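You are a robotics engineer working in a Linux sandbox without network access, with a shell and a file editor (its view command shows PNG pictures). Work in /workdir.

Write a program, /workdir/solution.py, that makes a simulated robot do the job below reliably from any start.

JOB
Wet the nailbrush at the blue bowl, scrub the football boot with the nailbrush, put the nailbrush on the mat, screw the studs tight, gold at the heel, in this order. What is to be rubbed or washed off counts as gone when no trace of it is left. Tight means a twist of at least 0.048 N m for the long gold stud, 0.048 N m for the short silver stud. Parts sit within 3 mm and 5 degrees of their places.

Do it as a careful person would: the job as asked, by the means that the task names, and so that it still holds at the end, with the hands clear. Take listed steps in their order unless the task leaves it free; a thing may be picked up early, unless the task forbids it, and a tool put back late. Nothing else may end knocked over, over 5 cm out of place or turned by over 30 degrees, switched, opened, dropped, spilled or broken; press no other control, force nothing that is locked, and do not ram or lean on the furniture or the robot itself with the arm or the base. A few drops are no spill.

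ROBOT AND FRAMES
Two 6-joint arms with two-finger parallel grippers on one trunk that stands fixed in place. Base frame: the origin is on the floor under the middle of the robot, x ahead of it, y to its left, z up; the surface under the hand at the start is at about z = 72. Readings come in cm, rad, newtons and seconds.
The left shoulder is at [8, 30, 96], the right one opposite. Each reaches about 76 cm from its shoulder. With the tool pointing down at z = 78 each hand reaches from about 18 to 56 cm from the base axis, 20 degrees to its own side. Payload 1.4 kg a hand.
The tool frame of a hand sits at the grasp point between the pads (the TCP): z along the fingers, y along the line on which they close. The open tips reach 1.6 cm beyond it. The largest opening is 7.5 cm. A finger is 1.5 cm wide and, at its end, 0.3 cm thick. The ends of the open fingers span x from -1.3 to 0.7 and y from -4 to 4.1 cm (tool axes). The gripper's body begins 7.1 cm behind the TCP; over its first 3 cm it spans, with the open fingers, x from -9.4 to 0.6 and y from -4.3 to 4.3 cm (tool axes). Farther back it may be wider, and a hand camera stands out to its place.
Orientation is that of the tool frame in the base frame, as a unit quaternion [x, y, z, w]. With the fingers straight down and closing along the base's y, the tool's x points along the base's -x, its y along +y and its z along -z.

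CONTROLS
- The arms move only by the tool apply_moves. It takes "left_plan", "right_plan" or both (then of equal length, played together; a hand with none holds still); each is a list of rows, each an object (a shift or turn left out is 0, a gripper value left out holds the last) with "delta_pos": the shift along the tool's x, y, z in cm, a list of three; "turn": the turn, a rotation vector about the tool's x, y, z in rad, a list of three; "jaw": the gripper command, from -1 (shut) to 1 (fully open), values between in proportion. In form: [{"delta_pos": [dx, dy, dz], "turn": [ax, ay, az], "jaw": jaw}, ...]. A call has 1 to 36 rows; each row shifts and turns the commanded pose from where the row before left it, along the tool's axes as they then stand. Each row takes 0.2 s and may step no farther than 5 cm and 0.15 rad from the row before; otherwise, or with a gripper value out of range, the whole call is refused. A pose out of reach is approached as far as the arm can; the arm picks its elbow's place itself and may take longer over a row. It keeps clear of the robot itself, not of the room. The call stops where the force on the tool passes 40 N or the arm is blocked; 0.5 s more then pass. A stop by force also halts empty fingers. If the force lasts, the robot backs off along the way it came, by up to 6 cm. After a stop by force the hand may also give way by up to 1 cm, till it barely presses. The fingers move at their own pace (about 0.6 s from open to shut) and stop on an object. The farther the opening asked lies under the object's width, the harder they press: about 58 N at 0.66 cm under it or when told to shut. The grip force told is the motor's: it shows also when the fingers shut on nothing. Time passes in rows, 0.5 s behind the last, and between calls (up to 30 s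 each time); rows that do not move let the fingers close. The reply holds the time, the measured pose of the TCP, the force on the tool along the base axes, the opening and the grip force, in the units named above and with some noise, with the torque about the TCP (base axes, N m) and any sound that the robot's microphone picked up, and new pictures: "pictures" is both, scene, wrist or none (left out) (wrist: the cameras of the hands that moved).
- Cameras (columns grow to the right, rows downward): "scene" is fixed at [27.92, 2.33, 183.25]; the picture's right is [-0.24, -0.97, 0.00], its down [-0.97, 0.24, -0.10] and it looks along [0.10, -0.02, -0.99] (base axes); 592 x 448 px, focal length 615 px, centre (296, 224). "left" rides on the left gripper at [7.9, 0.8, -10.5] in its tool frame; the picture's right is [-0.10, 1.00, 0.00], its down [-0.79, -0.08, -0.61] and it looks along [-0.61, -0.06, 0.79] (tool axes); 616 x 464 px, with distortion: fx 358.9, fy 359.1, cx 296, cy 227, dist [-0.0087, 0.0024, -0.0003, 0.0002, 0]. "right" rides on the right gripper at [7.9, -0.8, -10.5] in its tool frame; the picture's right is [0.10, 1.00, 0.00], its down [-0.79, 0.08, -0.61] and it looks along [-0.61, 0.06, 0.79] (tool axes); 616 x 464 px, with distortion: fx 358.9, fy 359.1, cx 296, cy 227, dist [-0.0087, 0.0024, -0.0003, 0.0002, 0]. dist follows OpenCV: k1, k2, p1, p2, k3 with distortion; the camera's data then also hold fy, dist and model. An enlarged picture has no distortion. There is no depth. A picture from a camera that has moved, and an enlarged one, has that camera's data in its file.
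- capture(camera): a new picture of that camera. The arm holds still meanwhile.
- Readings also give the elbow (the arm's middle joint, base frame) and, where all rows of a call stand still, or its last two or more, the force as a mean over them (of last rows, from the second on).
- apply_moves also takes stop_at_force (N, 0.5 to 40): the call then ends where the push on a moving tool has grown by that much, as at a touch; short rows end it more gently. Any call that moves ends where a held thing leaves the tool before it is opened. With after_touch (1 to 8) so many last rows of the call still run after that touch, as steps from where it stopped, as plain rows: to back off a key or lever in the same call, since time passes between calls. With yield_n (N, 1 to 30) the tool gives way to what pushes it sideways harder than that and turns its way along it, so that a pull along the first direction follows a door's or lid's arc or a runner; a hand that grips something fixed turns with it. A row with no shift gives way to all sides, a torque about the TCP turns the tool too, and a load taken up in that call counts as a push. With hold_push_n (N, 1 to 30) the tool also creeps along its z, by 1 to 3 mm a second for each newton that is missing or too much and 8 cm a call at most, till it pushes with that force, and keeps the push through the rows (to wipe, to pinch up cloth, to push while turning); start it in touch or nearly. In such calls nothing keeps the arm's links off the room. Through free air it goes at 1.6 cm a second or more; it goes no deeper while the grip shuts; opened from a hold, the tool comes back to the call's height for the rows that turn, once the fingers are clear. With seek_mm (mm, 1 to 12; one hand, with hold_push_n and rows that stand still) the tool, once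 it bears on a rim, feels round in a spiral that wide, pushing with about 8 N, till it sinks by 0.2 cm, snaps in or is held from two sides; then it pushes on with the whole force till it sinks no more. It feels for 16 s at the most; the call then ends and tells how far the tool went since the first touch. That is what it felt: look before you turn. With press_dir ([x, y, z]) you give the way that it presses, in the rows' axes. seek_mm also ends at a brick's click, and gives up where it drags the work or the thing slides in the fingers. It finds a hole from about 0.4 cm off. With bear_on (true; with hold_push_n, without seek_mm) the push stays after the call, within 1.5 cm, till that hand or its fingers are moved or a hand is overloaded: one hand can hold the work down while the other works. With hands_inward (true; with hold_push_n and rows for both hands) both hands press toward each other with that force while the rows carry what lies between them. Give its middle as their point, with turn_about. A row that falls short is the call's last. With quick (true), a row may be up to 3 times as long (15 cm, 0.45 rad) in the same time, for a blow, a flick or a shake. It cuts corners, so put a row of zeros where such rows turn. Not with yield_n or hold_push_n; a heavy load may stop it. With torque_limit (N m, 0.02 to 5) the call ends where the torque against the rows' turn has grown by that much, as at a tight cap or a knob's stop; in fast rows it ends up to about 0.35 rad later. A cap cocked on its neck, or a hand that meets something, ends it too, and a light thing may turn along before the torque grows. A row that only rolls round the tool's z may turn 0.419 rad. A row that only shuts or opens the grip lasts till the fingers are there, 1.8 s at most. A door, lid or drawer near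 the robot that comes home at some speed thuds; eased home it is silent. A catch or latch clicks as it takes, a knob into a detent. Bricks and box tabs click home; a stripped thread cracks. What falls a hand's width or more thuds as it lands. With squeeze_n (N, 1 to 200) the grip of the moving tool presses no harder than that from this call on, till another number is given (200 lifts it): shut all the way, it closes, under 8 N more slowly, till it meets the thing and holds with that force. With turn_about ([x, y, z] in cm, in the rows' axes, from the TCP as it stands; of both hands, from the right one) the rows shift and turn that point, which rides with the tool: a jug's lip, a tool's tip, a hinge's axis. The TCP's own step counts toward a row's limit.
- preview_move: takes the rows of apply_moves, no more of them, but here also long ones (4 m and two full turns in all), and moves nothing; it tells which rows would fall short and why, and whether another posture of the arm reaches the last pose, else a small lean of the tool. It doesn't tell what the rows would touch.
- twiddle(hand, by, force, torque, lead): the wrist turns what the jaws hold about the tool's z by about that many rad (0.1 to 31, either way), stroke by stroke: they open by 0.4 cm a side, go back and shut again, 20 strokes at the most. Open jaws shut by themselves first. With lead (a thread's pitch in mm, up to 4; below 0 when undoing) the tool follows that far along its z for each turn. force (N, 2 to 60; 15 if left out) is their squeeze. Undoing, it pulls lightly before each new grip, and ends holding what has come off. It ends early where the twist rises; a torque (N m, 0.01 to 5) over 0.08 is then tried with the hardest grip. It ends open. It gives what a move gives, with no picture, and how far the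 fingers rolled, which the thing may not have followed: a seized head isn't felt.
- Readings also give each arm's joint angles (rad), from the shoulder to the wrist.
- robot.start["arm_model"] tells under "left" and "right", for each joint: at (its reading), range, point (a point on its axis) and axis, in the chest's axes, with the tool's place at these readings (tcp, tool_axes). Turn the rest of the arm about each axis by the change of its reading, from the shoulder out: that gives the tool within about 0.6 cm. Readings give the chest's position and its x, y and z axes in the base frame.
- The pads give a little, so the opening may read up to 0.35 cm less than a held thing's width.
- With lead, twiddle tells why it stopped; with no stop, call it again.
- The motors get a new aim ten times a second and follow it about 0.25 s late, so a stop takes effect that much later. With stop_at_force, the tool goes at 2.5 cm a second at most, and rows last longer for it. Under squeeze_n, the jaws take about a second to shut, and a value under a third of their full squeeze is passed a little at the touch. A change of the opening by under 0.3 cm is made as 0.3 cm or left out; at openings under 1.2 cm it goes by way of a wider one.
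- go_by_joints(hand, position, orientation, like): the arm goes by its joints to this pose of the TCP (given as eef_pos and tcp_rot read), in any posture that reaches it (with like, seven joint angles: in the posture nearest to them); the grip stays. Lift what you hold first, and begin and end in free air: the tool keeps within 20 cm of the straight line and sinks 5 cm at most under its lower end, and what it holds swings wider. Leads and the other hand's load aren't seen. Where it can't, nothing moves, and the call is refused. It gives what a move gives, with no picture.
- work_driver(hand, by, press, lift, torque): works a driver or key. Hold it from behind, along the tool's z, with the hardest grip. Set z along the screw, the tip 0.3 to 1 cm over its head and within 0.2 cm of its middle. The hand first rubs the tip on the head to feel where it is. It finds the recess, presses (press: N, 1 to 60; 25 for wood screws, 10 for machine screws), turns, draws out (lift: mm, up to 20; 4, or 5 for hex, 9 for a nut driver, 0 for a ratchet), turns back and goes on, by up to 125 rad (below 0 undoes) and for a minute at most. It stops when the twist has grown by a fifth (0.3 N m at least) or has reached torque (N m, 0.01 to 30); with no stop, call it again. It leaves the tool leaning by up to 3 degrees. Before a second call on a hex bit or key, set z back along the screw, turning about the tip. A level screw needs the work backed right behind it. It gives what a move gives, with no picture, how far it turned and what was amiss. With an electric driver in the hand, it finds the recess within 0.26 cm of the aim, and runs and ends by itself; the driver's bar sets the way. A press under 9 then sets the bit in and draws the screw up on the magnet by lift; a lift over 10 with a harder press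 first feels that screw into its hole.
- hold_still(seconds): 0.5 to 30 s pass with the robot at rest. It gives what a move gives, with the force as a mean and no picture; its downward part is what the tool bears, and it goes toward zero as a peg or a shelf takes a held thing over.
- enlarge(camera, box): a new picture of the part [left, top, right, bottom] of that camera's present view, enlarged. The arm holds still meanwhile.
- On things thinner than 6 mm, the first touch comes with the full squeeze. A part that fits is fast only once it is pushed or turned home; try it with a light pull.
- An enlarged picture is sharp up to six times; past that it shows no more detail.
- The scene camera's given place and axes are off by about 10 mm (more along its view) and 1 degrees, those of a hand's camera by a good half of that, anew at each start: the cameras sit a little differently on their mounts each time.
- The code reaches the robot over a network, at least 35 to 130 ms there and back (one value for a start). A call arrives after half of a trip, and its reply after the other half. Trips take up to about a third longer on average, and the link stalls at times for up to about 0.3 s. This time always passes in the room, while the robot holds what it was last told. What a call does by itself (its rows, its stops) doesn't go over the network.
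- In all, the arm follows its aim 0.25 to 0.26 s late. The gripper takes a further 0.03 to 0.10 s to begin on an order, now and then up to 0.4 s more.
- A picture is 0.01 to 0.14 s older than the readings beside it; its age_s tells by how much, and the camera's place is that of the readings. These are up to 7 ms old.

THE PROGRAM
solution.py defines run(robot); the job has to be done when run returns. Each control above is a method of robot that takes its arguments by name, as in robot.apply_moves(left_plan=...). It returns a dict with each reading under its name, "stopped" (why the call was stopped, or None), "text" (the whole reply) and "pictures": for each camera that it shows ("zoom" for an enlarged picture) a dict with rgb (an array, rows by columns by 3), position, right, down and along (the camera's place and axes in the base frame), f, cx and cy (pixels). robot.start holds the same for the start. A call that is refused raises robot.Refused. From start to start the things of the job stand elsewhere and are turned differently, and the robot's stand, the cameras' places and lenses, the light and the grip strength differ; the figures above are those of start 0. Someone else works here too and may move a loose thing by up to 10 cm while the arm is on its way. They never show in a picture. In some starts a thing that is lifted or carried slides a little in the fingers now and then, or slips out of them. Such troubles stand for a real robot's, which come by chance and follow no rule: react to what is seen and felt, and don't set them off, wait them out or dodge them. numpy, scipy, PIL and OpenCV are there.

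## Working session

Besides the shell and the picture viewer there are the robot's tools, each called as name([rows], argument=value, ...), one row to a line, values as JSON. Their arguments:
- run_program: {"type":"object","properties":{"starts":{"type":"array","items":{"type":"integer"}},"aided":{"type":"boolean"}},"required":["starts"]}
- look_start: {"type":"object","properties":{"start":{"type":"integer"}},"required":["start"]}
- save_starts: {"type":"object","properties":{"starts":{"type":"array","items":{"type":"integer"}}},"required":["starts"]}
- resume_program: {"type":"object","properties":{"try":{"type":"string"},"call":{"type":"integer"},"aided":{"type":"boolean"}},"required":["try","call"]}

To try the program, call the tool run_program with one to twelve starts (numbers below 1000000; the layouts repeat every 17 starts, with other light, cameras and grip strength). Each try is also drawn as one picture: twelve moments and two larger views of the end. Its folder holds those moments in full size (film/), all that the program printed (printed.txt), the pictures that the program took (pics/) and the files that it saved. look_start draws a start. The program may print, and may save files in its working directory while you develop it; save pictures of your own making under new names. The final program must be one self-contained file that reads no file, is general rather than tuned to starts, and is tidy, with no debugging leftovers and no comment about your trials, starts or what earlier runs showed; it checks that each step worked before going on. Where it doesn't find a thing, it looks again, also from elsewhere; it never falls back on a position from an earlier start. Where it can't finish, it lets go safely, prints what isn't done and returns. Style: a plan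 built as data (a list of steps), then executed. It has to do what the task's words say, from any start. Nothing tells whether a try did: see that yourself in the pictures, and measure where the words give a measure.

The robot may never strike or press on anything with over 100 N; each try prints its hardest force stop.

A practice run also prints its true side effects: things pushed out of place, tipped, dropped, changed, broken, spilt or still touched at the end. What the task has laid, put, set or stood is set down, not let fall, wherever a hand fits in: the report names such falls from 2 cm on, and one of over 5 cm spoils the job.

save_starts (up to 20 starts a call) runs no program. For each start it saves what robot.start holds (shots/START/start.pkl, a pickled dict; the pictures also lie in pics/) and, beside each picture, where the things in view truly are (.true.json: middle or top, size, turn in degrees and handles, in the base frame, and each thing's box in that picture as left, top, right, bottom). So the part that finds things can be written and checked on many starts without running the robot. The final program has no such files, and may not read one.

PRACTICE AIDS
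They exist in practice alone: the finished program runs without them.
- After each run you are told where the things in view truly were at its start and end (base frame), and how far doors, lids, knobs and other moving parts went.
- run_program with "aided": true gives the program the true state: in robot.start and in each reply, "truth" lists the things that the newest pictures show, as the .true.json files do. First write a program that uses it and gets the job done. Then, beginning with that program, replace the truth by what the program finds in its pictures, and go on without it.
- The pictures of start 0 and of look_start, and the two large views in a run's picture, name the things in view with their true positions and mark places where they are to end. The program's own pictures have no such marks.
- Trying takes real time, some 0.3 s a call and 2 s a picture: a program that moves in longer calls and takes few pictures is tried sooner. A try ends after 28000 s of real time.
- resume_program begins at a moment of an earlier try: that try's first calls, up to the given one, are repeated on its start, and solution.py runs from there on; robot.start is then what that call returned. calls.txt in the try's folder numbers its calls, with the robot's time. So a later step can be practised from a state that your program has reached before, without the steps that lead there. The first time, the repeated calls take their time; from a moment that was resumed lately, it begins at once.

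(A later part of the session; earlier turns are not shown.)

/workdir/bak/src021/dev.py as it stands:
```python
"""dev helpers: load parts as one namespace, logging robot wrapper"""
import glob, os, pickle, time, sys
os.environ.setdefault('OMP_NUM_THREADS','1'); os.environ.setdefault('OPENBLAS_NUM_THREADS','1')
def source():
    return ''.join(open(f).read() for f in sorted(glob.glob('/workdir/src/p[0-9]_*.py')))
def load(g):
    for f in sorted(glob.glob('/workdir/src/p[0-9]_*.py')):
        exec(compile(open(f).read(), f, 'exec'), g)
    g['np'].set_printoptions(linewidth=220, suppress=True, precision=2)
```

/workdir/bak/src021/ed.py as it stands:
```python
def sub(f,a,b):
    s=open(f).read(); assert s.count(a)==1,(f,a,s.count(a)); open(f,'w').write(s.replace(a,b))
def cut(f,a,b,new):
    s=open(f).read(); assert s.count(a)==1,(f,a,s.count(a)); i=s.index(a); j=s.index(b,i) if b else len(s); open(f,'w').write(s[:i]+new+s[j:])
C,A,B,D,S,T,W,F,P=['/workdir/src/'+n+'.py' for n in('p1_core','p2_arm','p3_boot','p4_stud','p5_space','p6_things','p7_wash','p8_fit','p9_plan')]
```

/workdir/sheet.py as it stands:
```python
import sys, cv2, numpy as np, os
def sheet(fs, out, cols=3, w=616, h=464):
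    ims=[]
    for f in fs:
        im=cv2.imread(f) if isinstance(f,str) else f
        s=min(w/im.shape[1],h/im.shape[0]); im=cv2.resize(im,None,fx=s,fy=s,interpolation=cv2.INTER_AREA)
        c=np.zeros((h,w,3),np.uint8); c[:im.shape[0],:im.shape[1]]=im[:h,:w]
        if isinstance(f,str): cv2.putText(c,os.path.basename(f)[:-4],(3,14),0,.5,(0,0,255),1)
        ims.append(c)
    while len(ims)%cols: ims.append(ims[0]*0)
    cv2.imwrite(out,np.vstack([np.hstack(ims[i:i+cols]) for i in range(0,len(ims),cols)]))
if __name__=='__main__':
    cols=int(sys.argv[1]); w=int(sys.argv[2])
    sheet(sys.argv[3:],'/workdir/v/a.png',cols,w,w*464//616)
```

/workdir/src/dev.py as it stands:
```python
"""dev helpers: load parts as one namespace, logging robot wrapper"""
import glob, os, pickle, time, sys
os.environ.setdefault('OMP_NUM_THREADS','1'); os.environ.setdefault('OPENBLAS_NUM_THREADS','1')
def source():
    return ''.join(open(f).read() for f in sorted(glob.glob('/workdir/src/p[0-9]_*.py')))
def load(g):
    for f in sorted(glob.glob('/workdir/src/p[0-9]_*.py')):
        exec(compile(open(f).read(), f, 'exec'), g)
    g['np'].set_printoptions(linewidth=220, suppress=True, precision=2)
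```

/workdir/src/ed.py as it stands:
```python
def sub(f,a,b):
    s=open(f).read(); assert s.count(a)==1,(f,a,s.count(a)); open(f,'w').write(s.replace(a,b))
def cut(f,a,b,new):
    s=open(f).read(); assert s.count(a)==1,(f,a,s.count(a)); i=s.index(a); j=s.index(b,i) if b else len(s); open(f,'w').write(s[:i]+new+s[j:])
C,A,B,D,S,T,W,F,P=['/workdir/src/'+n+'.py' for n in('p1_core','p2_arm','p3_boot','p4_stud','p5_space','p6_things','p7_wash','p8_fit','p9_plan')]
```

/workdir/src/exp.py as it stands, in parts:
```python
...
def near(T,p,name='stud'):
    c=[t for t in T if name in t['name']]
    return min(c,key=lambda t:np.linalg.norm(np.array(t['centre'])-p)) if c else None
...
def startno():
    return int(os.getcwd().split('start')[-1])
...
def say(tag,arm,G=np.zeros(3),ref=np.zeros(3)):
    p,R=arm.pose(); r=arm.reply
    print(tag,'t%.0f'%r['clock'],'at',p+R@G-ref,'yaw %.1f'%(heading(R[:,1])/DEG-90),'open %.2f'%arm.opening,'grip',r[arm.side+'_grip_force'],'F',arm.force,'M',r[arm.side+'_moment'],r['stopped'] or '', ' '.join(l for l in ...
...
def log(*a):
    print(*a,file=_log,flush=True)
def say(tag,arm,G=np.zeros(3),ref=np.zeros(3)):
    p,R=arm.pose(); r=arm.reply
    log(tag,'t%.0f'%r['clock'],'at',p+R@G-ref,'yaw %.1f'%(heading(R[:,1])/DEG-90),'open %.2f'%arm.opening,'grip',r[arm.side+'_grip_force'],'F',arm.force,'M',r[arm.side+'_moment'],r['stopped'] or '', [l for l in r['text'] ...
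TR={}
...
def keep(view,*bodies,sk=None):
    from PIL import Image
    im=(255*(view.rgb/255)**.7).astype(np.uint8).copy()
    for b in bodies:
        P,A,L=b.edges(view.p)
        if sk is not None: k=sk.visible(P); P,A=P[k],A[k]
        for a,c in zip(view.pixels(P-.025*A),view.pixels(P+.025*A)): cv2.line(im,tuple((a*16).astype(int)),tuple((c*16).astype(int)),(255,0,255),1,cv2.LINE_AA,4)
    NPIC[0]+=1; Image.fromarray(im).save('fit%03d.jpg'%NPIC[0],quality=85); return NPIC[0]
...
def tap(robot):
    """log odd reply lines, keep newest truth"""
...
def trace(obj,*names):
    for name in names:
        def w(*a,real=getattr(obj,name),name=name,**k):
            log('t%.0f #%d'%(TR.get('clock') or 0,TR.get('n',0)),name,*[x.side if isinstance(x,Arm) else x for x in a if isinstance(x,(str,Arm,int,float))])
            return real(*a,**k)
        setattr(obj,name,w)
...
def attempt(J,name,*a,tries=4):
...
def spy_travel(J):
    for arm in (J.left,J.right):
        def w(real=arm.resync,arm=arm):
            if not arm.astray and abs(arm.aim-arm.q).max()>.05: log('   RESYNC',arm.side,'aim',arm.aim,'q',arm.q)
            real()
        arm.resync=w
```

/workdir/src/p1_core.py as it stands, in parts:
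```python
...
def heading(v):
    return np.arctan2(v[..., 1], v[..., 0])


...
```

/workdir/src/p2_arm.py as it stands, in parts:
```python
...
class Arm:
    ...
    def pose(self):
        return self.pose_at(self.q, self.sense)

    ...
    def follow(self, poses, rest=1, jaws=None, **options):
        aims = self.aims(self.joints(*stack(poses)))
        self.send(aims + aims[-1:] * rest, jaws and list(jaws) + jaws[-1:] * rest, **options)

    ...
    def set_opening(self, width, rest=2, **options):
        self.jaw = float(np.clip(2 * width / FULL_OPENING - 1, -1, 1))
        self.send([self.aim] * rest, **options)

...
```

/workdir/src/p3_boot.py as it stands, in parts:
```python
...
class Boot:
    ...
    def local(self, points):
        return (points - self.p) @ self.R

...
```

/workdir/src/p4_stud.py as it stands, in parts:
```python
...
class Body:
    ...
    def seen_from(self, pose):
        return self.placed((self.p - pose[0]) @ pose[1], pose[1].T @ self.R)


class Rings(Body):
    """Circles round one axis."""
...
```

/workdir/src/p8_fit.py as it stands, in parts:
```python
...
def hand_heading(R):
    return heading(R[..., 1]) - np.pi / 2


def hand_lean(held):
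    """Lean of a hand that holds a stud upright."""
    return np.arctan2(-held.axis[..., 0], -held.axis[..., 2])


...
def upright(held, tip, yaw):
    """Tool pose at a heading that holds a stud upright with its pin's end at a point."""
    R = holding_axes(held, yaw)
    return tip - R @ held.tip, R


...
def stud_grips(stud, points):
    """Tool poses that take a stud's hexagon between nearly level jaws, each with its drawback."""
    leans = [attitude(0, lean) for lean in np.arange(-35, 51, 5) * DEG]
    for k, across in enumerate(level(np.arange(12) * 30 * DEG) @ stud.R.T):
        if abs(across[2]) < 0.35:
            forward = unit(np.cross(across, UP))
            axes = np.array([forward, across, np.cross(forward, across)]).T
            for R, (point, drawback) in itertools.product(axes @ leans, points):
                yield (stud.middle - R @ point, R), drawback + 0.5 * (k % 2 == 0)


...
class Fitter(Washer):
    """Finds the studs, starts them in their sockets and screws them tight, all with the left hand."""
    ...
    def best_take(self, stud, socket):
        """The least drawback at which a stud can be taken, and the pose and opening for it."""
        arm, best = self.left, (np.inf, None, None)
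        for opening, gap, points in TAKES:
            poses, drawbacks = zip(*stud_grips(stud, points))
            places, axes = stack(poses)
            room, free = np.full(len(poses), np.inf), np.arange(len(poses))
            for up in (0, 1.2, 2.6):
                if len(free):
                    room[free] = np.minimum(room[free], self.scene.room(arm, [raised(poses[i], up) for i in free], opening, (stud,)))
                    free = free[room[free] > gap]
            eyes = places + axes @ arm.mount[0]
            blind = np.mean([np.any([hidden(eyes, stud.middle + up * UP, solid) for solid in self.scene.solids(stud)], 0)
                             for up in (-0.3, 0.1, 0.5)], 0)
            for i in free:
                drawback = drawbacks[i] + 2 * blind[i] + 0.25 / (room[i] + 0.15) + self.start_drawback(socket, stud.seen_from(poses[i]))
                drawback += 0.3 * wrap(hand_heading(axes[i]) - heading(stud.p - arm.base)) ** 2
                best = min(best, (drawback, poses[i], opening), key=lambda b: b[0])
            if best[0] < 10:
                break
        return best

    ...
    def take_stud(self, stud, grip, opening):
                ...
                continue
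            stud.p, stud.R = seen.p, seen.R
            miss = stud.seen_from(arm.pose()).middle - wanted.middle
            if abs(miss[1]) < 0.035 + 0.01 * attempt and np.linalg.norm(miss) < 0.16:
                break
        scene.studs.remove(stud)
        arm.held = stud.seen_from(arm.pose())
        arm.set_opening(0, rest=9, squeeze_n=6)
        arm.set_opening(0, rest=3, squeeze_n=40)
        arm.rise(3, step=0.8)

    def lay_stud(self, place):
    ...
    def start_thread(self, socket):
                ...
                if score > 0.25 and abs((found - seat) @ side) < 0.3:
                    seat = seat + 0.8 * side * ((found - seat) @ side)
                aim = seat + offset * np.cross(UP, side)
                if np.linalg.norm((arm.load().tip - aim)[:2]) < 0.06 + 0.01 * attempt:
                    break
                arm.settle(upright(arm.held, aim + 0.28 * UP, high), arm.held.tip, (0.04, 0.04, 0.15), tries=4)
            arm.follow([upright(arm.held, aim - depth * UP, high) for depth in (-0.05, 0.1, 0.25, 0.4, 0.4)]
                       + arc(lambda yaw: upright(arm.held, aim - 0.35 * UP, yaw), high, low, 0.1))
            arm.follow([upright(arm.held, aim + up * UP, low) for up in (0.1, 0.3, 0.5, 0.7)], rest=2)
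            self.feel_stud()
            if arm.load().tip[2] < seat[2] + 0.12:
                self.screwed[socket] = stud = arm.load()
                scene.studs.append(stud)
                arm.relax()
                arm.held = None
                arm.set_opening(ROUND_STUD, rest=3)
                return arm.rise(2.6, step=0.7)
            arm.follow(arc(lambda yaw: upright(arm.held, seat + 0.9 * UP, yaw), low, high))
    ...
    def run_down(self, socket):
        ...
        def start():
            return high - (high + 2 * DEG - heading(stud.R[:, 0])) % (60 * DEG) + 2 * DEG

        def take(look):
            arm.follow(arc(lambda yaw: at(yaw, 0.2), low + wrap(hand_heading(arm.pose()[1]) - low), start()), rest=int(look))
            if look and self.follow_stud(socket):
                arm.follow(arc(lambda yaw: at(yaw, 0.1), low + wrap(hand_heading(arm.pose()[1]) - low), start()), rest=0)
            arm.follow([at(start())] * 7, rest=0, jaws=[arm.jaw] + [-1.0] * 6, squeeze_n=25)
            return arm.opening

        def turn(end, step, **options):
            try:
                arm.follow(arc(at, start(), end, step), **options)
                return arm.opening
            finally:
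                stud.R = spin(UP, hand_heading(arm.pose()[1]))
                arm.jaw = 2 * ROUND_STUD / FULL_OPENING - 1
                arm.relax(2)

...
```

```bash
cd /workdir; cat >> src/exp.py <<'EOF'
def spy_studs(J):
    def desc(s):
        t=near(TR.get('all',[]),s.middle+TR.get('off',0)); h=s.seen_from(J.left.pose())
        return '%s %.2f mid %s t%.0f y%.0f in %s lean %.0f | %s'%(s.kind[0],s.score,s.middle,s.tilt/DEG,heading(s.R[:,0])/DEG,h.middle,hand_lean(h)/DEG,
            '%s %s y%s t%s'%(t['name'][-8:],t['centre'],t.get('yaw'),t.get('tilt')) if t else '-')
    def close_up(*a,real=J.close_up,**k):
        TR['sk']=real(*a,**k); return TR['sk']
    def watch(stud,*a,real=J.watch,**k):
        s,sk=real(stud,*a,**k); log('   see',keep(sk.view,s,sk=sk),desc(s)); return s,sk
    def examine(*a,real=J.examine,**k):
        s=real(*a,**k); log('   exa',keep(TR['sk'].view,s,sk=TR['sk']),desc(s)); return s
    def find_seat(socket,sk,near_,real=J.find_seat):
        p,sc=real(socket,sk,near_); log('   seat',keep(sk.view,Rings(p,WASHER),sk=sk),'%.2f'%sc,p,p-J.scene.boot.sockets[socket]); return p,sc
    def best_take(stud,socket,real=J.best_take):
        r=real(stud,socket)
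        if not TR.get('quiet'):
            h=stud.seen_from(r[1]) if r[1] else None
            log('   take?',stud.kind[0],J.scene.boot.local(stud.middle),'t%.0f'%(stud.tilt/DEG),'%.2f'%r[0],r[2],h and 'in %s lean %.0f yaw %.0f'%(h.middle,hand_lean(h)/DEG,hand_heading(r[1][1])/DEG))
        return r
    def best_lay(socket,real=J.best_lay):
        TR['quiet']=1
        try: s=real(socket)
        finally: TR['quiet']=0
        log('   lay',J.scene.boot.local(s.middle),'t%.0f'%(s.tilt/DEG)); return s
    def swing(*a,real=J.swing,**k):
        r=real(*a,**k); TR['swing']=np.array(r)/DEG; return r
    for f in (close_up,watch,examine,find_seat,best_take,best_lay,swing): setattr(J,f.__name__,f)
    trace(J,'survey','take_stud','lay_stud','start_thread','run_down')
    J.debug=lambda tag:say('    '+tag,J.left,GRIP)
def freeze(J,name='state.pkl'):
    import cloudpickle_ as cp
    cp.dump(J,name,globals()); log('FROZEN',name,'at call',TR.get('n'))
def thaw(robot,name,C):
    import cloudpickle_ as cp
    return cp.load(robot,name,C,globals())
EOF
cat > src/cloudpickle_.py <<'EOF'
import pickle,io,numpy as np
KINDS=('Arm','Chain','View','Boot','Body','Rings','Stud','Brush','Scene')
def dump(J,name,G):
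    table=[];ids={}
    def enc(o):
        if type(o).__name__ in KINDS:
            if id(o) not in ids:
                ids[id(o)]=len(table); table.append(None)
                table[ids[id(o)]]=(type(o).__name__,{k:enc(v) for k,v in o.__dict__.items() if k not in('robot','reply') and not callable(v)})
            return ('@',ids[id(o)])
        if isinstance(o,list): return [enc(x) for x in o]
        if isinstance(o,dict): return {k:enc(v) for k,v in o.items()}
        return o
    top={k:enc(v) for k,v in J.__dict__.items() if k not in('robot','known','debug') and not callable(v)}
    pickle.dump((table,top),open(name,'wb'))
def load(robot,name,C,G):
    table,top=pickle.load(open(name,'rb')); objs=[G[k].__new__(G[k]) for k,_ in table]
    def dec(o):
        if isinstance(o,tuple) and len(o)==2 and isinstance(o[0],str) and o[0]=='@': return objs[o[1]]
        if isinstance(o,list): return [dec(x) for x in o]
        if isinstance(o,dict): return {k:dec(v) for k,v in o.items()}
        return o
    for x,(k,d) in zip(objs,table):
        x.__dict__.update(dec(d))
        if k=='Arm': x.robot=robot; x.reply=robot.start if robot else None
    J=C.__new__(C); J.__dict__.update(dec(top)); J.robot=robot; J.known={}; return J
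EOF
python3 - <<'EOF'
exec(open('/workdir/src/ed.py').read())
sub(F,"""            poses, drawbacks = zip(*stud_grips(stud, points))
            places""","""            poses, drawbacks = zip(*stud_grips(stud, points))
            places""")
sub(F,"""        if abs(across[2]) < 0.35:
""","""        if abs(across[2]) < 0.35:
""")
sub(F,"""                arm.follow(arc(at, start(), end, step), **options)
                return arm.opening""","""                arm.follow(arc(at, start(), end, step), **options)
                self.debug('turned')
                return arm.opening""")
sub(F,"""jaws=[arm.jaw] + [-1.0] * 6, squeeze_n=25)
""","""jaws=[arm.jaw] + [-1.0] * 6, squeeze_n=25)
            self.debug('shut')
""")
sub(F,"""        arm.set_opening(0, rest=3, squeeze_n=40)
""","""        arm.set_opening(0, rest=3, squeeze_n=40)
        self.debug('taken')
""")
sub(F,"""            arm.follow([upright(arm.held, aim + up * UP, low) for up in (0.1, 0.3, 0.5, 0.7)], rest=2)
""","""            self.debug('first turn %.0f %.0f' % (high / DEG, low / DEG))
            arm.follow([upright(arm.held, aim + up * UP, low) for up in (0.1, 0.3, 0.5, 0.7)], rest=2)
            self.debug('pulled')
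""")
EOF
cat > solution.py <<'EOF'
import sys; sys.path.insert(0,'/workdir/src')
import dev,pickle,time; dev.load(globals()); exec(open('/workdir/src/exp.py').read())
@guard
def run(robot):
    n=startno(); tap(robot); J=Fitter(robot); sc=J.scene; L,A=J.left,J.right; spy_travel(J); spy_studs(J); T=robot.start['truth']
    attempt(J,'find_things')
    attempt(J,'calibrate',L,7); boot=sc.boot; freeze(J); b=near(T,0,'boot')['centre']; off=boot.p-[b[0],b[1],86.4]; log('off',off,boot.yaw/DEG); TR['off']=-off
    for s in (4,0):
        attempt(J,'screw_in',s,tries=3); log('DONE',s,'t',TR['clock'],'cpu',time.process_time()); freeze(J,'state%d.pkl'%s)
EOF
```

```text
(no output)
```

run_program(starts=[1,2,8,0,9,13], aided=true)

```text
start 1: the program ran to its end; ended at 708 s after 336 calls; force stops 0; side effects: none; picture: runs/023_start1/film.png
truly, at the start (base frame, cm): nailbrush middle [31.9, -20.1, 74.1], turned 90.0 degrees; blue bowl middle [54.4, -24.8, 74.5], turned -122.0 degrees; football boot middle [50.0, 14.0, 82.0], turned -90.0 degrees; mat top [36.5, -20.0, 72.3], turned -90.0 degrees; long gold stud middle [32.5, 24.6, 74.1], turned -175.0 degrees; long gold stud middle [32.5, 12.6, 74.1], turned -98.0 degrees; short silver stud middle [42.7, 31.4, 73.9], turned 116.0 degrees; short silver stud middle [40.4, 21.9, 73.9], turned 146.0 degrees; short silver stud middle [32.6, 3.8, 73.9], turned 123.0 degrees; short silver stud middle [43.1, -1.1, 73.9], turned 108.0 degrees; iron shoe last middle [50.0, 14.0, 79.0], turned -90.0 degrees; small green work board middle [45.0, 14.0, 72.9], turned -90.0 degrees
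truly, at the end (base frame, cm): nailbrush middle [31.9, -20.1, 74.1], turned 90.0 degrees; blue bowl middle [54.4, -24.8, 74.5], turned -122.0 degrees; football boot middle [50.1, 14.0, 82.0], turned -90.0 degrees; mat top [36.5, -20.0, 72.3], turned -90.0 degrees; long gold stud middle [32.5, 24.6, 74.1], turned -175.0 degrees; long gold stud middle [52.1, 23.7, 87.1], turned 143.0 degrees; short silver stud middle [52.6, 5.5, 86.9], turned -116.0 degrees; short silver stud middle [40.4, 21.9, 73.9], turned 146.0 degrees; short silver stud middle [32.6, 3.8, 73.9], turned 123.0 degrees; short silver stud middle [43.1, -1.1, 73.9], turned 108.0 degrees; iron shoe last middle [50.0, 14.0, 79.0], turned -90.0 degrees; small green work board middle [45.0, 14.0, 72.9], turned -90.0 degrees; leaflet middle [80.9, 3.5, 85.3], turned -90.0 degrees; leaflet middle [80.9, 48.5, 85.3], turned -90.0 degrees

start 2: the program ran to its end; ended at 788 s after 377 calls; force stops 0; side effects: none; picture: runs/023_start2/film.png
truly, at the start (base frame, cm): nailbrush middle [42.3, -8.2, 74.1], turned 34.0 degrees; blue bowl middle [71.9, -10.8, 74.5], turned 80.0 degrees; football boot middle [60.0, 24.0, 82.0], turned -90.0 degrees; mat top [46.5, -10.0, 72.3], turned -90.0 degrees; long gold stud middle [42.9, 33.0, 74.1], turned 57.0 degrees; long gold stud middle [51.4, 22.9, 74.1], turned -152.0 degrees; short silver stud middle [49.2, 42.2, 73.9], turned 137.0 degrees; short silver stud middle [44.8, 25.6, 73.9], turned -148.0 degrees; short silver stud middle [40.8, 18.9, 73.0], turned 118.0 degrees; short silver stud middle [49.6, 7.4, 73.9], turned 40.0 degrees; small green work board middle [55.0, 24.0, 72.9], turned -90.0 degrees; iron shoe last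 middle [60.0, 24.0, 79.0], turned -90.0 degrees
truly, at the end (base frame, cm): nailbrush middle [42.3, -8.2, 74.1], turned 34.0 degrees; blue bowl middle [71.9, -10.8, 74.5], turned 80.0 degrees; football boot middle [60.0, 24.0, 82.0], turned -90.0 degrees; mat top [46.5, -10.0, 72.3], turned -90.0 degrees; long gold stud middle [62.1, 33.7, 87.1], turned -145.0 degrees; long gold stud middle [51.4, 22.9, 74.1], turned -152.0 degrees; short silver stud middle [62.6, 15.5, 86.9], turned -118.0 degrees; short silver stud middle [44.8, 25.6, 73.9], turned -148.0 degrees; short silver stud middle [40.8, 18.9, 73.0], turned 118.0 degrees; short silver stud middle [49.6, 7.4, 73.9], turned 40.0 degrees; iron shoe last middle [60.0, 24.0, 79.0], turned -90.0 degrees; small green work board middle [55.0, 24.0, 72.9], turned -90.0 degrees; leaflet middle [90.9, 13.5, 85.3], turned -90.0 degrees; leaflet middle [90.9, 58.5, 85.3], turned -90.0 degrees

start 8: the program ran to its end; ended at 728 s after 354 calls; force stops 0; side effects: none; picture: runs/023_start8/film.png
truly, at the start (base frame, cm): nailbrush middle [33.8, -25.6, 74.1], turned 159.0 degrees; blue bowl middle [53.2, -28.6, 74.5], turned 167.0 degrees; football boot middle [50.0, 9.0, 82.0], turned -90.0 degrees; mat top [36.5, -25.0, 72.3], turned -90.0 degrees; long gold stud middle [42.1, 14.1, 74.1], turned -19.0 degrees; long gold stud middle [33.4, 7.5, 74.1], turned 151.0 degrees; short silver stud middle [30.5, 17.4, 73.0], turned 116.0 degrees; short silver stud middle [33.7, 12.5, 73.9], turned 63.0 degrees; short silver stud middle [30.8, -1.6, 73.0], turned 59.0 degrees; short silver stud middle [34.4, -4.0, 73.9], turned 67.0 degrees; iron shoe last middle [50.0, 9.0, 79.0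], turned -90.0 degrees; small green work board middle [45.0, 9.0, 72.9], turned -90.0 degrees; leaflet middle [80.9, 43.5, 85.3], turned -90.0 degrees
truly, at the end (base frame, cm): nailbrush middle [33.8, -25.6, 74.1], turned 159.0 degrees; blue bowl middle [53.2, -28.6, 74.5], turned 167.0 degrees; football boot middle [50.0, 9.0, 82.0], turned -90.0 degrees; mat top [36.5, -25.0, 72.3], turned -90.0 degrees; long gold stud middle [52.1, 18.7, 87.1], turned 138.0 degrees; long gold stud middle [33.4, 7.5, 74.1], turned 151.0 degrees; short silver stud middle [30.5, 17.4, 73.0], turned 116.0 degrees; short silver stud middle [52.6, 0.5, 86.9], turned -61.0 degrees; short silver stud middle [30.8, -1.6, 73.0], turned 59.0 degrees; short silver stud middle [34.4, -4.0, 73.9], turned 67.0 degrees; iron shoe last middle [50.0, 9.0, 79.0], turned -90.0 degrees; small green work board middle [45.0, 9.0, 72.9], turned -90.0 degrees; leaflet middle [80.9, -1.5, 85.3], turned -90.0 degrees; leaflet middle [80.9, 43.5, 85.3], turned -90.0 degrees

start 0: the program ran to its end; ended at 702 s after 315 calls; force stops 0; side effects: none; picture: runs/023_start0/film.png
truly, at the start (base frame, cm): nailbrush middle [37.1, -24.2, 74.1], turned 94.0 degrees; blue bowl middle [54.9, -23.9, 74.5], turned -18.0 degrees; football boot middle [50.0, 9.0, 82.0], turned -90.0 degrees; mat top [36.5, -25.0, 72.3], turned -90.0 degrees; long gold stud middle [40.4, 15.7, 74.1], turned -122.0 degrees; long gold stud middle [28.1, 5.3, 72.8], turned 9.0 degrees; short silver stud middle [35.8, 26.9, 73.9], turned 66.0 degrees; short silver stud middle [37.5, 11.5, 74.3], turned -39.0 degrees; short silver stud middle [41.5, 4.5, 73.9], turned 89.0 degrees; short silver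 stud middle [42.5, -9.2, 73.9], turned 153.0 degrees; iron shoe last middle [50.0, 9.0, 79.0], turned -90.0 degrees; small green work board middle [45.0, 9.0, 72.9], turned -90.0 degrees; leaflet middle [80.9, 43.5, 85.3], turned -90.0 degrees
truly, at the end (base frame, cm): nailbrush middle [37.1, -24.2, 74.1], turned 94.0 degrees; blue bowl middle [54.9, -23.9, 74.5], turned -18.0 degrees; football boot middle [50.0, 9.0, 82.0], turned -90.0 degrees; mat top [36.5, -25.0, 72.3], turned -90.0 degrees; long gold stud middle [52.1, 18.7, 87.1], turned 17.0 degrees; long gold stud middle [28.1, 5.3, 72.8], turned 9.0 degrees; short silver stud middle [35.8, 26.9, 73.9], turned 66.0 degrees; short silver stud middle [37.5, 11.5, 74.3], turned -39.0 degrees; short silver stud middle [41.5, 4.5, 73.9], turned 89.0 degrees; short silver stud middle [52.6, 0.5, 86.9], turned -76.0 degrees; iron shoe last middle [50.0, 9.0, 79.0], turned -90.0 degrees; small green work board middle [45.0, 9.0, 72.9], turned -90.0 degrees; leaflet middle [80.9, -1.5, 85.3], turned -90.0 degrees; leaflet middle [80.9, 43.5, 85.3], turned -90.0 degrees

start 9: the program ran to its end; ended at 181 s after 132 calls; force stops 0; side effects: boot stud2 is still touched; picture: runs/023_start9/film.png
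truly, at the start (base frame, cm): nailbrush middle [49.9, -21.1, 74.1], turned -95.0 degrees; blue bowl middle [67.5, -19.1, 74.5], turned -146.0 degrees; football boot middle [60.0, 14.0, 82.0], turned -90.0 degrees; mat top [46.5, -20.0, 72.3], turned -90.0 degrees; long gold stud middle [43.1, 19.2, 74.1], turned 49.0 degrees; long gold stud middle [40.9, 11.9, 73.2], turned -125.0 degrees; short silver stud middle [42.2, 31.0, 73.9], turned 104.0 degrees; short silver stud middle [44.7, 14.3, 73.7], turned 96.0 degrees; short silver stud middle [52.0, 9.0, 73.9], turned 109.0 degrees; short silver stud middle [42.4, 1.5, 73.9], turned -145.0 degrees; small green work board middle [55.0, 14.0, 72.9], turned -90.0 degrees; iron shoe last middle [60.0, 14.0, 79.0], turned -90.0 degrees
truly, at the end (base frame, cm): nailbrush middle [49.9, -21.1, 74.1], turned -95.0 degrees; blue bowl middle [67.5, -19.1, 74.5], turned -146.0 degrees; football boot middle [60.0, 14.0, 82.0], turned -90.0 degrees; mat top [46.5, -20.0, 72.3], turned -90.0 degrees; long gold stud middle [43.1, 19.2, 74.1], turned 49.0 degrees; long gold stud middle [40.9, 11.9, 73.2], turned -125.0 degrees; short silver stud middle [59.9, 4.0, 91.1], turned 144.0 degrees; short silver stud middle [44.7, 14.3, 73.7], turned 96.0 degrees; short silver stud middle [50.9, -4.4, 73.9], turned -157.0 degrees; short silver stud middle [42.4, 1.5, 73.9], turned -145.0 degrees; iron shoe last middle [60.0, 14.0, 79.0], turned -90.0 degrees; small green work board middle [55.0, 14.0, 72.9], turned -90.0 degrees; leaflet middle [90.9, 3.5, 85.3], turned -90.0 degrees
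EXC RuntimeError('gave up screw_in')

start 13: the program ran to its end; ended at 805 s after 383 calls; force stops 0; side effects: none; picture: runs/023_start13/film.png
truly, at the start (base frame, cm): nailbrush middle [49.6, -16.2, 74.1], turned 115.0 degrees; blue bowl middle [68.0, -17.5, 74.5], turned 27.0 degrees; football boot middle [60.0, 19.0, 82.0], turned -90.0 degrees; mat top [46.5, -15.0, 72.3], turned -90.0 degrees; long gold stud middle [39.4, 30.0, 72.8], turned -42.0 degrees; long gold stud middle [44.1, 19.9, 74.1], turned 154.0 degrees; short silver stud middle [54.6, 37.9, 73.9], turned -127.0 degrees; short silver stud middle [40.7, 24.3, 73.0], turned 68.0 degrees; short silver stud middle [51.6, 14.4, 73.9], turned 113.0 degrees; short silver stud middle [43.1, 5.0, 73.9], turned 136.0 degrees; small green work board middle [55.0, 19.0, 72.9], turned -90.0 degrees; iron shoe last middle [60.0, 19.0, 79.0], turned -90.0 degrees
truly, at the end (base frame, cm): nailbrush middle [49.6, -16.2, 74.1], turned 115.0 degrees; blue bowl middle [68.0, -17.5, 74.5], turned 27.0 degrees; football boot middle [60.2, 19.0, 82.0], turned -90.0 degrees; mat top [46.5, -15.0, 72.3], turned -90.0 degrees; long gold stud middle [39.4, 30.0, 72.8], turned -42.0 degrees; long gold stud middle [62.2, 28.7, 87.1], turned -31.0 degrees; short silver stud middle [54.6, 37.9, 73.9], turned -127.0 degrees; short silver stud middle [40.7, 24.3, 73.0], turned 68.0 degrees; short silver stud middle [51.6, 14.4, 73.9], turned 113.0 degrees; short silver stud middle [62.8, 10.5, 86.9], turned -112.0 degrees; iron shoe last middle [60.2, 19.0, 79.0], turned -90.0 degrees; small green work board middle [55.2, 19.0, 72.9], turned -90.0 degrees; leaflet middle [90.9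, 8.5, 85.3], turned -90.0 degrees; leaflet middle [90.9, 53.5, 85.3], turned -90.0 degrees
```

```bash
cd /workdir; grep -v "^   exa" runs/023_start9/log.txt | cut -c1-230 | head -70
```

```text
FROZEN state.pkl at call 25
off [0.76 1.39 0.  ] 1.504696984490868
t35 #25 survey
   take? s [-17.45 -12.86 -13.47] t2 9.45 2.55 in [0.22 0.   1.32] lean -20 yaw 36
   take? s [ -8.17  -5.07 -12.57] t1 2.28 3.1 in [ 0.22 -0.    1.32] lean 50 yaw -10
   take? s [-15.36   0.23 -12.65] t90 7.43 3.1 in [0.22 0.   1.32] lean -40 yaw 7
   take? s [-17.89  16.97 -12.57] t1 2.31 3.1 in [0.22 0.   1.32] lean 50 yaw -14
t39 #35 take_stud 3.1
   see 9 s 0.45 mid [52.89 10.   73.83] t3 y49 in [0.61 0.01 1.36] lean 53 | ver stud [52.0, 9.0, 73.9] y109.0 t0
   see 10 s 0.53 mid [52.9  10.05 73.9 ] t0 y50 in [0.23 0.05 1.35] lean 48 | ver stud [52.0, 9.0, 73.9] y109.0 t0
   see 11 s 0.53 mid [52.91 10.04 73.9 ] t0 y50 in [0.23 0.   1.37] lean 48 | ver stud [52.0, 9.0, 73.9] y109.0 t0
    taken t72 at [52.89 10.02 73.95] yaw -8.6 open 1.60 grip 36.4 F [ 0.   0.1 -0.1] M [-0.01, 0.02, 0.02]  
   see 12 s 0.48 mid [53.18 10.03 76.9 ] t1 y51 in [ 0.16 -0.02  1.45] lean 48 | ver stud [52.1, 8.9, 76.9] y110.0 t1
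t74 #57 start_thread 4
   see 13 s 0.35 mid [60.03  5.49 91.25] t1 y83 in [-0.03 -0.04  1.68] lean 47 | ver stud [58.6, 4.0, 91.2] y141.0 t1
   seat 14 0.38 [63.49  6.93 86.67] [0.01 0.02 0.27]
TROUBLE screw_in the stud has slid in the fingers ['screw_in', 'start_thread']
   see 15 s 0.35 mid [60.03  5.49 91.25] t1 y83 in [-0.03 -0.04  1.69] lean 46 | ver stud [58.6, 4.0, 91.2] y141.0 t1
   lay [ -8.5  -18.   -12.58] t0
t80 #63 lay_stud
   see 16 s 0.35 mid [52.93 -2.49 75.86] t3 y85 in [-0.34 -0.09  2.21] lean 49 | ver stud [50.8, -3.8, 76.0] y143.0 t2
   take? s [-17.45 -12.86 -13.47] t2 9.45 2.55 in [0.22 0.   1.32] lean -20 yaw 36
   take? s [-15.36   0.23 -12.65] t90 7.43 3.1 in [0.22 0.   1.32] lean -40 yaw 7
   take? s [-17.89  16.97 -12.57] t1 2.31 3.1 in [0.22 0.   1.32] lean 50 yaw -14
   take? s [ -8.4  -17.96 -12.57] t0 2.27 3.1 in [ 0.22 -0.    1.32] lean 50 yaw -35
t98 #70 take_stud 3.1
   take? s [-17.45 -12.86 -13.47] t2 9.45 2.55 in [0.22 0.   1.32] lean -20 yaw 36
   take? s [-15.36   0.23 -12.65] t90 7.43 3.1 in [0.22 0.   1.32] lean -40 yaw 7
   take? s [-17.89  16.97 -12.57] t1 2.31 3.1 in [0.22 0.   1.32] lean 50 yaw -14
   take? s [ -9.32 -18.45 -12.57] t1 2.22 3.1 in [ 0.22 -0.    1.32] lean 49 yaw -36
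t104 #75 take_stud 3.1
   see 19 s 0.56 mid [52.01 -3.15 74.  ] t1 y84 in [-0.05  0.07  1.31] lean 49 | ver stud [50.6, -4.2, 73.9] y142.0 t0
   see 20 s 0.52 mid [51.92 -3.31 74.  ] t1 y84 in [ 0.21 -0.19  1.27] lean 50 | ver stud [50.6, -4.2, 73.9] y142.0 t0
   see 21 s 0.54 mid [51.91 -3.28 73.99] t1 y84 in [0.22 0.01 1.25] lean 50 | ver stud [50.6, -4.2, 73.9] y142.0 t0
    taken t127 at [51.99 -3.28 73.89] yaw -36.7 open 1.60 grip 36.0 F [-1.27  0.83  0.81] M [-0.01, -0.04, 0.0]  
   see 22 s 0.54 mid [52.02 -3.14 76.57] t0 y84 in [ 0.24 -0.    1.2 ] lean 51 | ver stud [50.6, -4.2, 76.5] y142.0 t1
t129 #97 start_thread 4
   see 23 s 0.35 mid [60.84  5.47 91.31] t2 y146 in [-0.36 -0.1   2.12] lean 53 | ver stud [58.8, 3.8, 91.3] y-156.0 t0
   seat 24 0.37 [63.41  6.8  86.68] [-0.07 -0.1   0.28]
TROUBLE screw_in the stud has slid in the fingers ['screw_in', 'start_thread']
   see 25 s 0.36 mid [60.87  5.48 91.31] t2 y146 in [-0.38 -0.11  2.14] lean 53 | ver stud [58.8, 3.8, 91.3] y-156.0 t0
   lay [ -8.5  -18.   -12.58] t0
t134 #103 lay_stud
   see 26 s 0.36 mid [52.61 -2.48 75.58] t1 y144 in [-0.36 -0.11  2.12] lean 53 | ver stud [50.3, -3.9, 75.6] y-157.0 t2
   take? s [-17.45 -12.86 -13.47] t2 9.45 2.55 in [0.22 0.   1.32] lean -20 yaw 36
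   take? s [-15.36   0.23 -12.65] t90 7.43 3.1 in [0.22 0.   1.32] lean -40 yaw 7
   take? s [-17.89  16.97 -12.57] t1 2.31 3.1 in [0.22 0.   1.32] lean 50 yaw -14
   take? s [ -8.12 -18.19 -12.57] t1 2.36 3.1 in [ 0.22 -0.    1.32] lean 49 yaw -35
t152 #110 take_stud 3.1
   see 28 s 0.53 mid [42.48 31.74 73.76] t0 y46 in [ 0.42 -0.04  1.28] lean 50 | ver stud [42.2, 31.0, 73.9] y104.0 t0
   see 29 s 0.53 mid [42.51 31.76 73.79] t0 y46 in [ 0.31 -0.01  1.3 ] lean 50 | ver stud [42.2, 31.0, 73.9] y104.0 t0
    taken t172 at [42.58 31.77 73.84] yaw -14.8 open 1.60 grip 35.6 F [0.13 0.17 0.2 ] M [0.02, -0.02, 0.02]  
   see 30 s 0.50 mid [42.3  31.76 76.6 ] t2 y46 in [ 0.3  -0.01  1.34] lean 52 | ver stud [41.9, 31.0, 76.7] y104.0 t0
t174 #127 start_thread 4
   see 31 s 0.34 mid [61.71  5.61 91.15] t1 y87 in [-0.15 -0.07  1.97] lean 50 | ver stud [59.9, 4.0, 91.1] y144.0 t1
   seat 32 0.38 [63.44  6.8  86.69] [-0.04 -0.1   0.29]
TROUBLE screw_in the stud has slid in the fingers ['screw_in', 'start_thread']
Traceback (most recent call last):
  File "<string>", line 24, in run
  File "solution.py", line 9, in run
    attempt(J,'screw_in',s,tries=3); log('DONE',s,'t',TR['clock'],'cpu',time.process_time()); freeze(J,'state%d.pkl'%s)
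    ~~~~~~~^^^^^^^^^^^^^^^^^^^^^^^^
  File "<string>", line 146, in attempt
RuntimeError: gave up screw_in
```

```bash
cd /workdir; grep -v "^   exa" runs/023_start1/log.txt | cut -c1-200 | awk '/shut|turned/{n++; if(n>14 && n<38) next} {print}' | head -90
```

```text
FROZEN state.pkl at call 22
off [0.92 0.43 0.  ] 0.7326313411423816
t35 #22 survey
   take? s [ -7.36  17.35 -12.57] t1 0.45 3.1 in [0.22 0.   1.32] lean 44 yaw -4
   take? s [ -6.93 -15.43 -12.57] t1 0.89 3.1 in [ 0.22 -0.    1.32] lean 51 yaw -12
   take? s [-17.61 -10.31 -12.57] t1 0.52 3.1 in [ 0.22 -0.    1.32] lean 41 yaw -57
   take? s [ -9.67   7.54 -12.57] t1 0.98 3.1 in [ 0.22 -0.    1.32] lean 45 yaw -4
t48 #38 take_stud 3.1
   see 13 s 0.50 mid [43.49 31.59 73.69] t1 y57 in [0.28 0.09 1.35] lean 44 | ver stud [42.7, 31.4, 73.9] y116.0 t0
   see 14 s 0.49 mid [43.49 31.59 73.7 ] t1 y56 in [0.12 0.17 1.38] lean 44 | ver stud [42.7, 31.4, 73.9] y116.0 t0
   see 15 s 0.50 mid [43.48 31.76 73.7 ] t1 y57 in [0.18 0.16 1.36] lean 44 | ver stud [42.7, 31.4, 73.9] y116.0 t0
   see 16 s 0.50 mid [43.46 31.68 73.69] t1 y57 in [ 0.2  -0.07  1.35] lean 44 | ver stud [42.7, 31.4, 73.9] y116.0 t0
   see 17 s 0.50 mid [43.46 31.67 73.7 ] t0 y57 in [ 0.19 -0.01  1.35] lean 44 | ver stud [42.7, 31.4, 73.9] y116.0 t0
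    taken t88 at [43.42 31.63 73.7 ] yaw -3.9 open 1.59 grip 38.2 F [0.12 0.02 0.27] M [-0.02, 0.01, 0.0]  
   see 18 s 0.45 mid [43.78 31.54 76.83] t1 y57 in [ 0.18 -0.01  1.36] lean 44 | ver stud [42.9, 31.4, 77.0] y116.0 t0
t90 #70 start_thread 4
   see 19 s 0.48 mid [53.35  5.34 91.17] t0 y94 in [ 0.19 -0.01  1.36] lean 44 | ver stud [52.3, 5.0, 91.1] y153.0 t1
   seat 20 0.45 [53.57  5.76 86.62] [ 0.04 -0.16  0.22]
   see 21 s 0.51 mid [53.34  5.59 87.74] t1 y95 in [ 0.21 -0.01  1.34] lean 44 | ver stud [52.3, 5.4, 87.6] y154.0 t1
   seat 22 0.34 [53.53  5.64 86.66] [-0.   -0.28  0.26]
   see 23 s 0.51 mid [53.46  5.72 87.79] t1 y95 in [ 0.2  -0.01  1.33] lean 43 | ver stud [52.5, 5.6, 87.7] y155.0 t0
   seat 24 0.39 [53.42  5.58 86.62] [-0.11 -0.34  0.22]
   see 25 s 0.49 mid [53.58  5.66 87.83] t1 y95 in [ 0.21 -0.    1.31] lean 43 | ver stud [52.6, 5.5, 87.7] y154.0 t0
   seat 26 0.39 [53.48  5.61 86.67] [-0.06 -0.31  0.27]
    first turn 34 -88 t118 at [53.59  5.65 87.32] yaw -87.5 open 1.59 grip 33.2 F [-6.9  0.2  0.4] M [0.15, 0.04, 0.08]  
    pulled t119 at [53.6   5.66 87.4 ] yaw -88.0 open 1.59 grip 33.3 F [-2.47 -1.55 -7.44] M [-0.07, 0.04, 0.06]  
   see 27 s 0.53 mid [53.59  5.56 87.39] t1 y-28 in [ 0.16 -0.01  1.4 ] lean 42 | ver stud [52.6, 5.5, 87.3] y31.0 t0
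t124 #95 run_down 4
   see 28 s 0.44 mid [53.75  5.82 87.48] t1 y-28 in [ 1.76 -0.02  2.99] lean 49 | ver stud [52.6, 5.5, 87.3] y31.0 t0
   see 29 s 0.48 mid [53.64  5.79 87.39] t1 y-28 in [-0.05 -0.22  1.24] lean 50 | ver stud [52.6, 5.5, 87.3] y31.0 t0
    shut t139 at [53.68  5.75 87.37] yaw 32.4 open 1.60 grip 21.6 F [-5.77  5.39  0.01] M [-0.04, -0.02, -0.04]  
    turned t145 at [53.62  5.6  87.25] yaw -87.7 open 1.60 grip 22.2 F [-7.9 -0.4 -0.2] M [0.09, 0.06, 0.07]  
    shut t153 at [53.7   5.81 87.41] yaw 32.5 open 1.60 grip 21.7 F [-2.39  3.08  0.26] M [-0.1, 0.01, -0.01]  
    turned t158 at [53.63  5.55 87.27] yaw -87.3 open 1.60 grip 21.4 F [-7.1 -0.6 -1.7] M [0.03, 0.08, 0.07]  
    shut t166 at [53.73  5.8  87.26] yaw 32.9 open 1.60 grip 22.1 F [-4.12  5.17  0.12] M [-0.08, 0.01, -0.05]  
    turned t171 at [53.63  5.58 87.12] yaw -87.4 open 1.60 grip 21.9 F [-7.6 -0.1 -0.9] M [0.03, 0.06, 0.09]  
    shut t179 at [53.7   5.78 87.26] yaw 32.8 open 1.60 grip 21.8 F [-3.34  4.68  0.16] M [-0.08, 0.0, -0.04]  
    turned t184 at [53.6   5.57 87.13] yaw -87.4 open 1.60 grip 21.7 F [-6.7 -0.5 -1. ] M [0.08, 0.08, 0.07]  
   see 30 s 0.42 mid [53.78  5.63 87.34] t2 y-77 in [0.25 0.06 1.21] lean 52 | ver stud [52.6, 5.5, 87.2] y-77.0 t0
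    shut t195 at [53.68  5.71 87.09] yaw -16.9 open 1.60 grip 22.1 F [ 3.05 -2.25 -0.02] M [0.02, 0.07, 0.04]  
    turned t198 at [53.6   5.69 87.02] yaw -87.4 open 1.60 grip 22.2 F [-7.5  1.   0.4] M [0.06, 0.02, 0.08]  
    shut t206 at [53.67  5.76 87.12] yaw 32.9 open 1.60 grip 21.7 F [-2.72  3.91  0.28] M [-0.11, 0.01, -0.06]  
    turned t212 at [53.6   5.59 87.01] yaw -87.8 open 1.60 grip 21.3 F [-8.5  0.5 -0.5] M [0.1, 0.02, 0.06]  
    shut t220 at [53.69  5.78 87.16] yaw 32.6 open 1.60 grip 21.6 F [-2.99  3.86  0.3 ] M [-0.09, -0.05, -0.01]  
    turned t226 at [53.64  5.58 87.01] yaw -87.2 open 1.60 grip 21.6 F [-9.4  1.1 -0.3] M [0.09, 0.04, 0.04]  
   see 31 s 0.45 mid [53.77  5.69 87.24] t2 y-86 in [0.39 0.41 1.24] lean 52 | ver stud [52.6, 5.5, 87.1] y-147.0 t0
   see 32 s 0.44 mid [53.84  5.66 87.1 ] t2 y-90 in [0.34 0.21 1.3 ] lean 52 | ver stud [52.6, 5.5, 87.0] y92.0 t0
   see 33 s 0.43 mid [53.76  5.68 87.  ] t2 y-89 in [0.62 0.41 1.29] lean 52 | ver stud [52.6, 5.5, 86.9] y-29.0 t0
    ! 177 apply_moves stopped in row 13 (left hand): the torque grew by the amount asked; the commanded pose is now the measured one stopped in row 13 (left hand): the torque grew by the amount asked;
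   see 34 s 0.43 mid [53.79  5.71 87.03] t1 y-55 in [ 2.21 -0.15  3.02] lean 49 | ver stud [52.6, 5.5, 86.9] y-116.0 t0
   see 35 s 0.44 mid [53.69  5.68 86.95] t0 y-55 in [ 0.43 -0.19  1.53] lean 50 | ver stud [52.6, 5.5, 86.9] y-116.0 t0
DONE 4 t 386.7 cpu 32.309669422
FROZEN state4.pkl at call 192
   take? g [-17.64  10.58 -12.57] t1 0.92 3.1 in [0.22 0.   1.32] lean 36 yaw -54
   take? g [-17.64  -1.46 -12.55] t6 0.70 3.1 in [ 0.22 -0.    1.32] lean 43 yaw -98
t387 #192 take_stud 3.1
   see 37 g 0.59 mid [33.27 12.49 73.75] t1 y22 in [ 0.21 -0.05  1.37] lean 41 | old stud [32.5, 12.6, 74.1] y-98.0 t0
   see 38 g 0.61 mid [33.29 12.56 73.74] t1 y22 in [0.28 0.02 1.34] lean 41 | old stud [32.5, 12.6, 74.1] y-98.0 t0
    taken t408 at [33.23 12.49 73.79] yaw -95.6 open 1.59 grip 30.3 F [ 0.31 -0.03  0.03] M [-0.06, -0.03, 0.0]  
   see 39 g 0.53 mid [33.36 12.36 76.68] t2 y24 in [ 0.24 -0.02  1.37] lean 40 | old stud [32.6, 12.5, 77.0] y-97.0 t1
t410 #210 start_thread 0
   see 40 g 0.54 mid [52.38 24.03 91.2 ] t1 y173 in [ 0.24 -0.02  1.38] lean 41 | old stud [51.5, 23.6, 91.5] y52.0 t2
   seat 41 0.47 [52.89 24.04 86.42] [0.08 0.01 0.02]
   see 42 g 0.57 mid [52.71 24.05 87.51] t1 y173 in [ 0.26 -0.01  1.36] lean 41 | old stud [51.8, 23.7, 87.8] y53.0 t2
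   seat 43 0.37 [52.84 23.87 86.5 ] [ 0.03 -0.16  0.1 ]
   see 44 g 0.57 mid [53.03 24.04 87.57] t1 y173 in [ 0.26 -0.01  1.36] lean 41 | old stud [52.1, 23.6, 87.8] y52.0 t1
   seat 45 0.39 [52.86 23.95 86.49] [ 0.05 -0.08  0.09]
   see 46 g 0.57 mid [53.07 24.15 87.55] t1 y173 in [ 0.25 -0.01  1.37] lean 41 | old stud [52.1, 23.8, 87.8] y52.0 t1
   seat 47 0.37 [52.86 23.92 86.51] [ 0.05 -0.11  0.11]
   see 48 g 0.56 mid [52.96 24.03 87.7 ] t1 y173 in [ 0.24 -0.01  1.37] lean 41 | old stud [52.0, 23.6, 88.0] y52.0 t2
   seat 49 0.39 [52.86 24.01 86.47] [ 0.05 -0.02  0.07]
    first turn 54 -68 t438 at [52.91 23.88 87.19] yaw -67.6 open 1.59 grip 29.9 F [-6.  -1.9 -0.1] M [0.03, 0.12, 0.05]  
    pulled t439 at [52.9  23.81 87.28] yaw -68.7 open 1.59 grip 30.0 F [-1.78 -3.27 -8.25] M [-0.13, -0.06, 0.07]  
   see 50 g 0.59 mid [52.89 23.79 87.22] t1 y51 in [ 0.24 -0.01  1.37] lean 40 | old stud [52.1, 23.7, 87.5] y-69.0 t0
t444 #235 run_down 0
   see 51 g 0.52 mid [52.98 24.1  87.31] t1 y51 in [1.84 0.03 3.09] lean 49 | old stud [52.1, 23.7, 87.5] y-69.0 t0
   see 52 g 0.55 mid [52.98 24.05 87.28] t1 y50 in [ 0.15 -0.06  1.41] lean 51 | old stud [52.1, 23.7, 87.5] y-69.0 t0
    shut t470 at [52.92 24.04 87.2 ] yaw 52.9 open 1.60 grip 21.1 F [-3.01  2.15  0.38] M [-0.08, -0.04, -0.01]  
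    turned t475 at [52.91 23.93 87.07] yaw -67.3 open 1.60 grip 21.5 F [-5.  -1.9 -1.1] M [0.08, 0.09, 0.1]  
    shut t483 at [52.9  24.02 87.18] yaw 52.7 open 1.60 grip 21.4 F [-3.92  2.89  0.21] M [-0.14, -0.09, -0.01]  
    turned t488 at [52.91 23.92 87.06] yaw -67.5 open 1.60 grip 21.3 F [-5.5 -3.6 -0.8] M [0.05, 0.07, 0.06]  
    shut t496 at [52.94 24.04 87.32] yaw 52.6 open 1.60 grip 20.9 F [-3.56  2.19  0.37] M [-0.1, -0.05, -0.04]  
    turned t500 at [52.95 23.9  87.18] yaw -67.6 open 1.60 grip 22.2 F [-4.8 -2.8  0.9] M [0.05, 0.09, 0.05]  
   see 53 g 0.58 mid [53.05 24.01 87.14] t1 y-61 in [0.39 0.12 1.41] lean 51 | old stud [52.1, 23.7, 87.4] y179.0 t0
    shut t511 at [52.88 23.98 87.01] yaw -1.5 open 1.60 grip 21.6 F [ 2.62 -1.13 -0.07] M [0.01, 0.06, 0.04]  
    turned t514 at [52.88 24.03 86.9 ] yaw -67.1 open 1.60 grip 22.0 F [-5.3 -1.6  0.3] M [0.04, 0.05, 0.06]  
    shut t522 at [52.9  24.04 87.04] yaw 53.1 open 1.60 grip 21.7 F [-5.51  3.86  0.07] M [-0.01, -0.01, 0.0]  
    turned t527 at [52.94 23.9  86.93] yaw -67.4 open 1.60 grip 21.8 F [-5.  -2.  -0.6] M [0.02, 0.08, 0.03]  
    shut t534 at [52.95 24.03 87.1 ] yaw 52.8 open 1.60 grip 21.4 F [-0.11  0.4   2.35] M [-0.04, 0.08, -0.06]  
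    turned t540 at [52.94 23.91 86.96] yaw -67.5 open 1.60 grip 21.8 F [-5.3 -2.2 -0.9] M [0.04, 0.05, 0.06]  
```

```bash
cd /workdir; d=runs/023_start9; python3 sheet.py 3 500 $d/fit012.jpg $d/fit013.jpg $d/fit014.jpg $d/fit016.jpg $d/fit023.jpg $d/fit031.jpg
```

```text
(no output)
```

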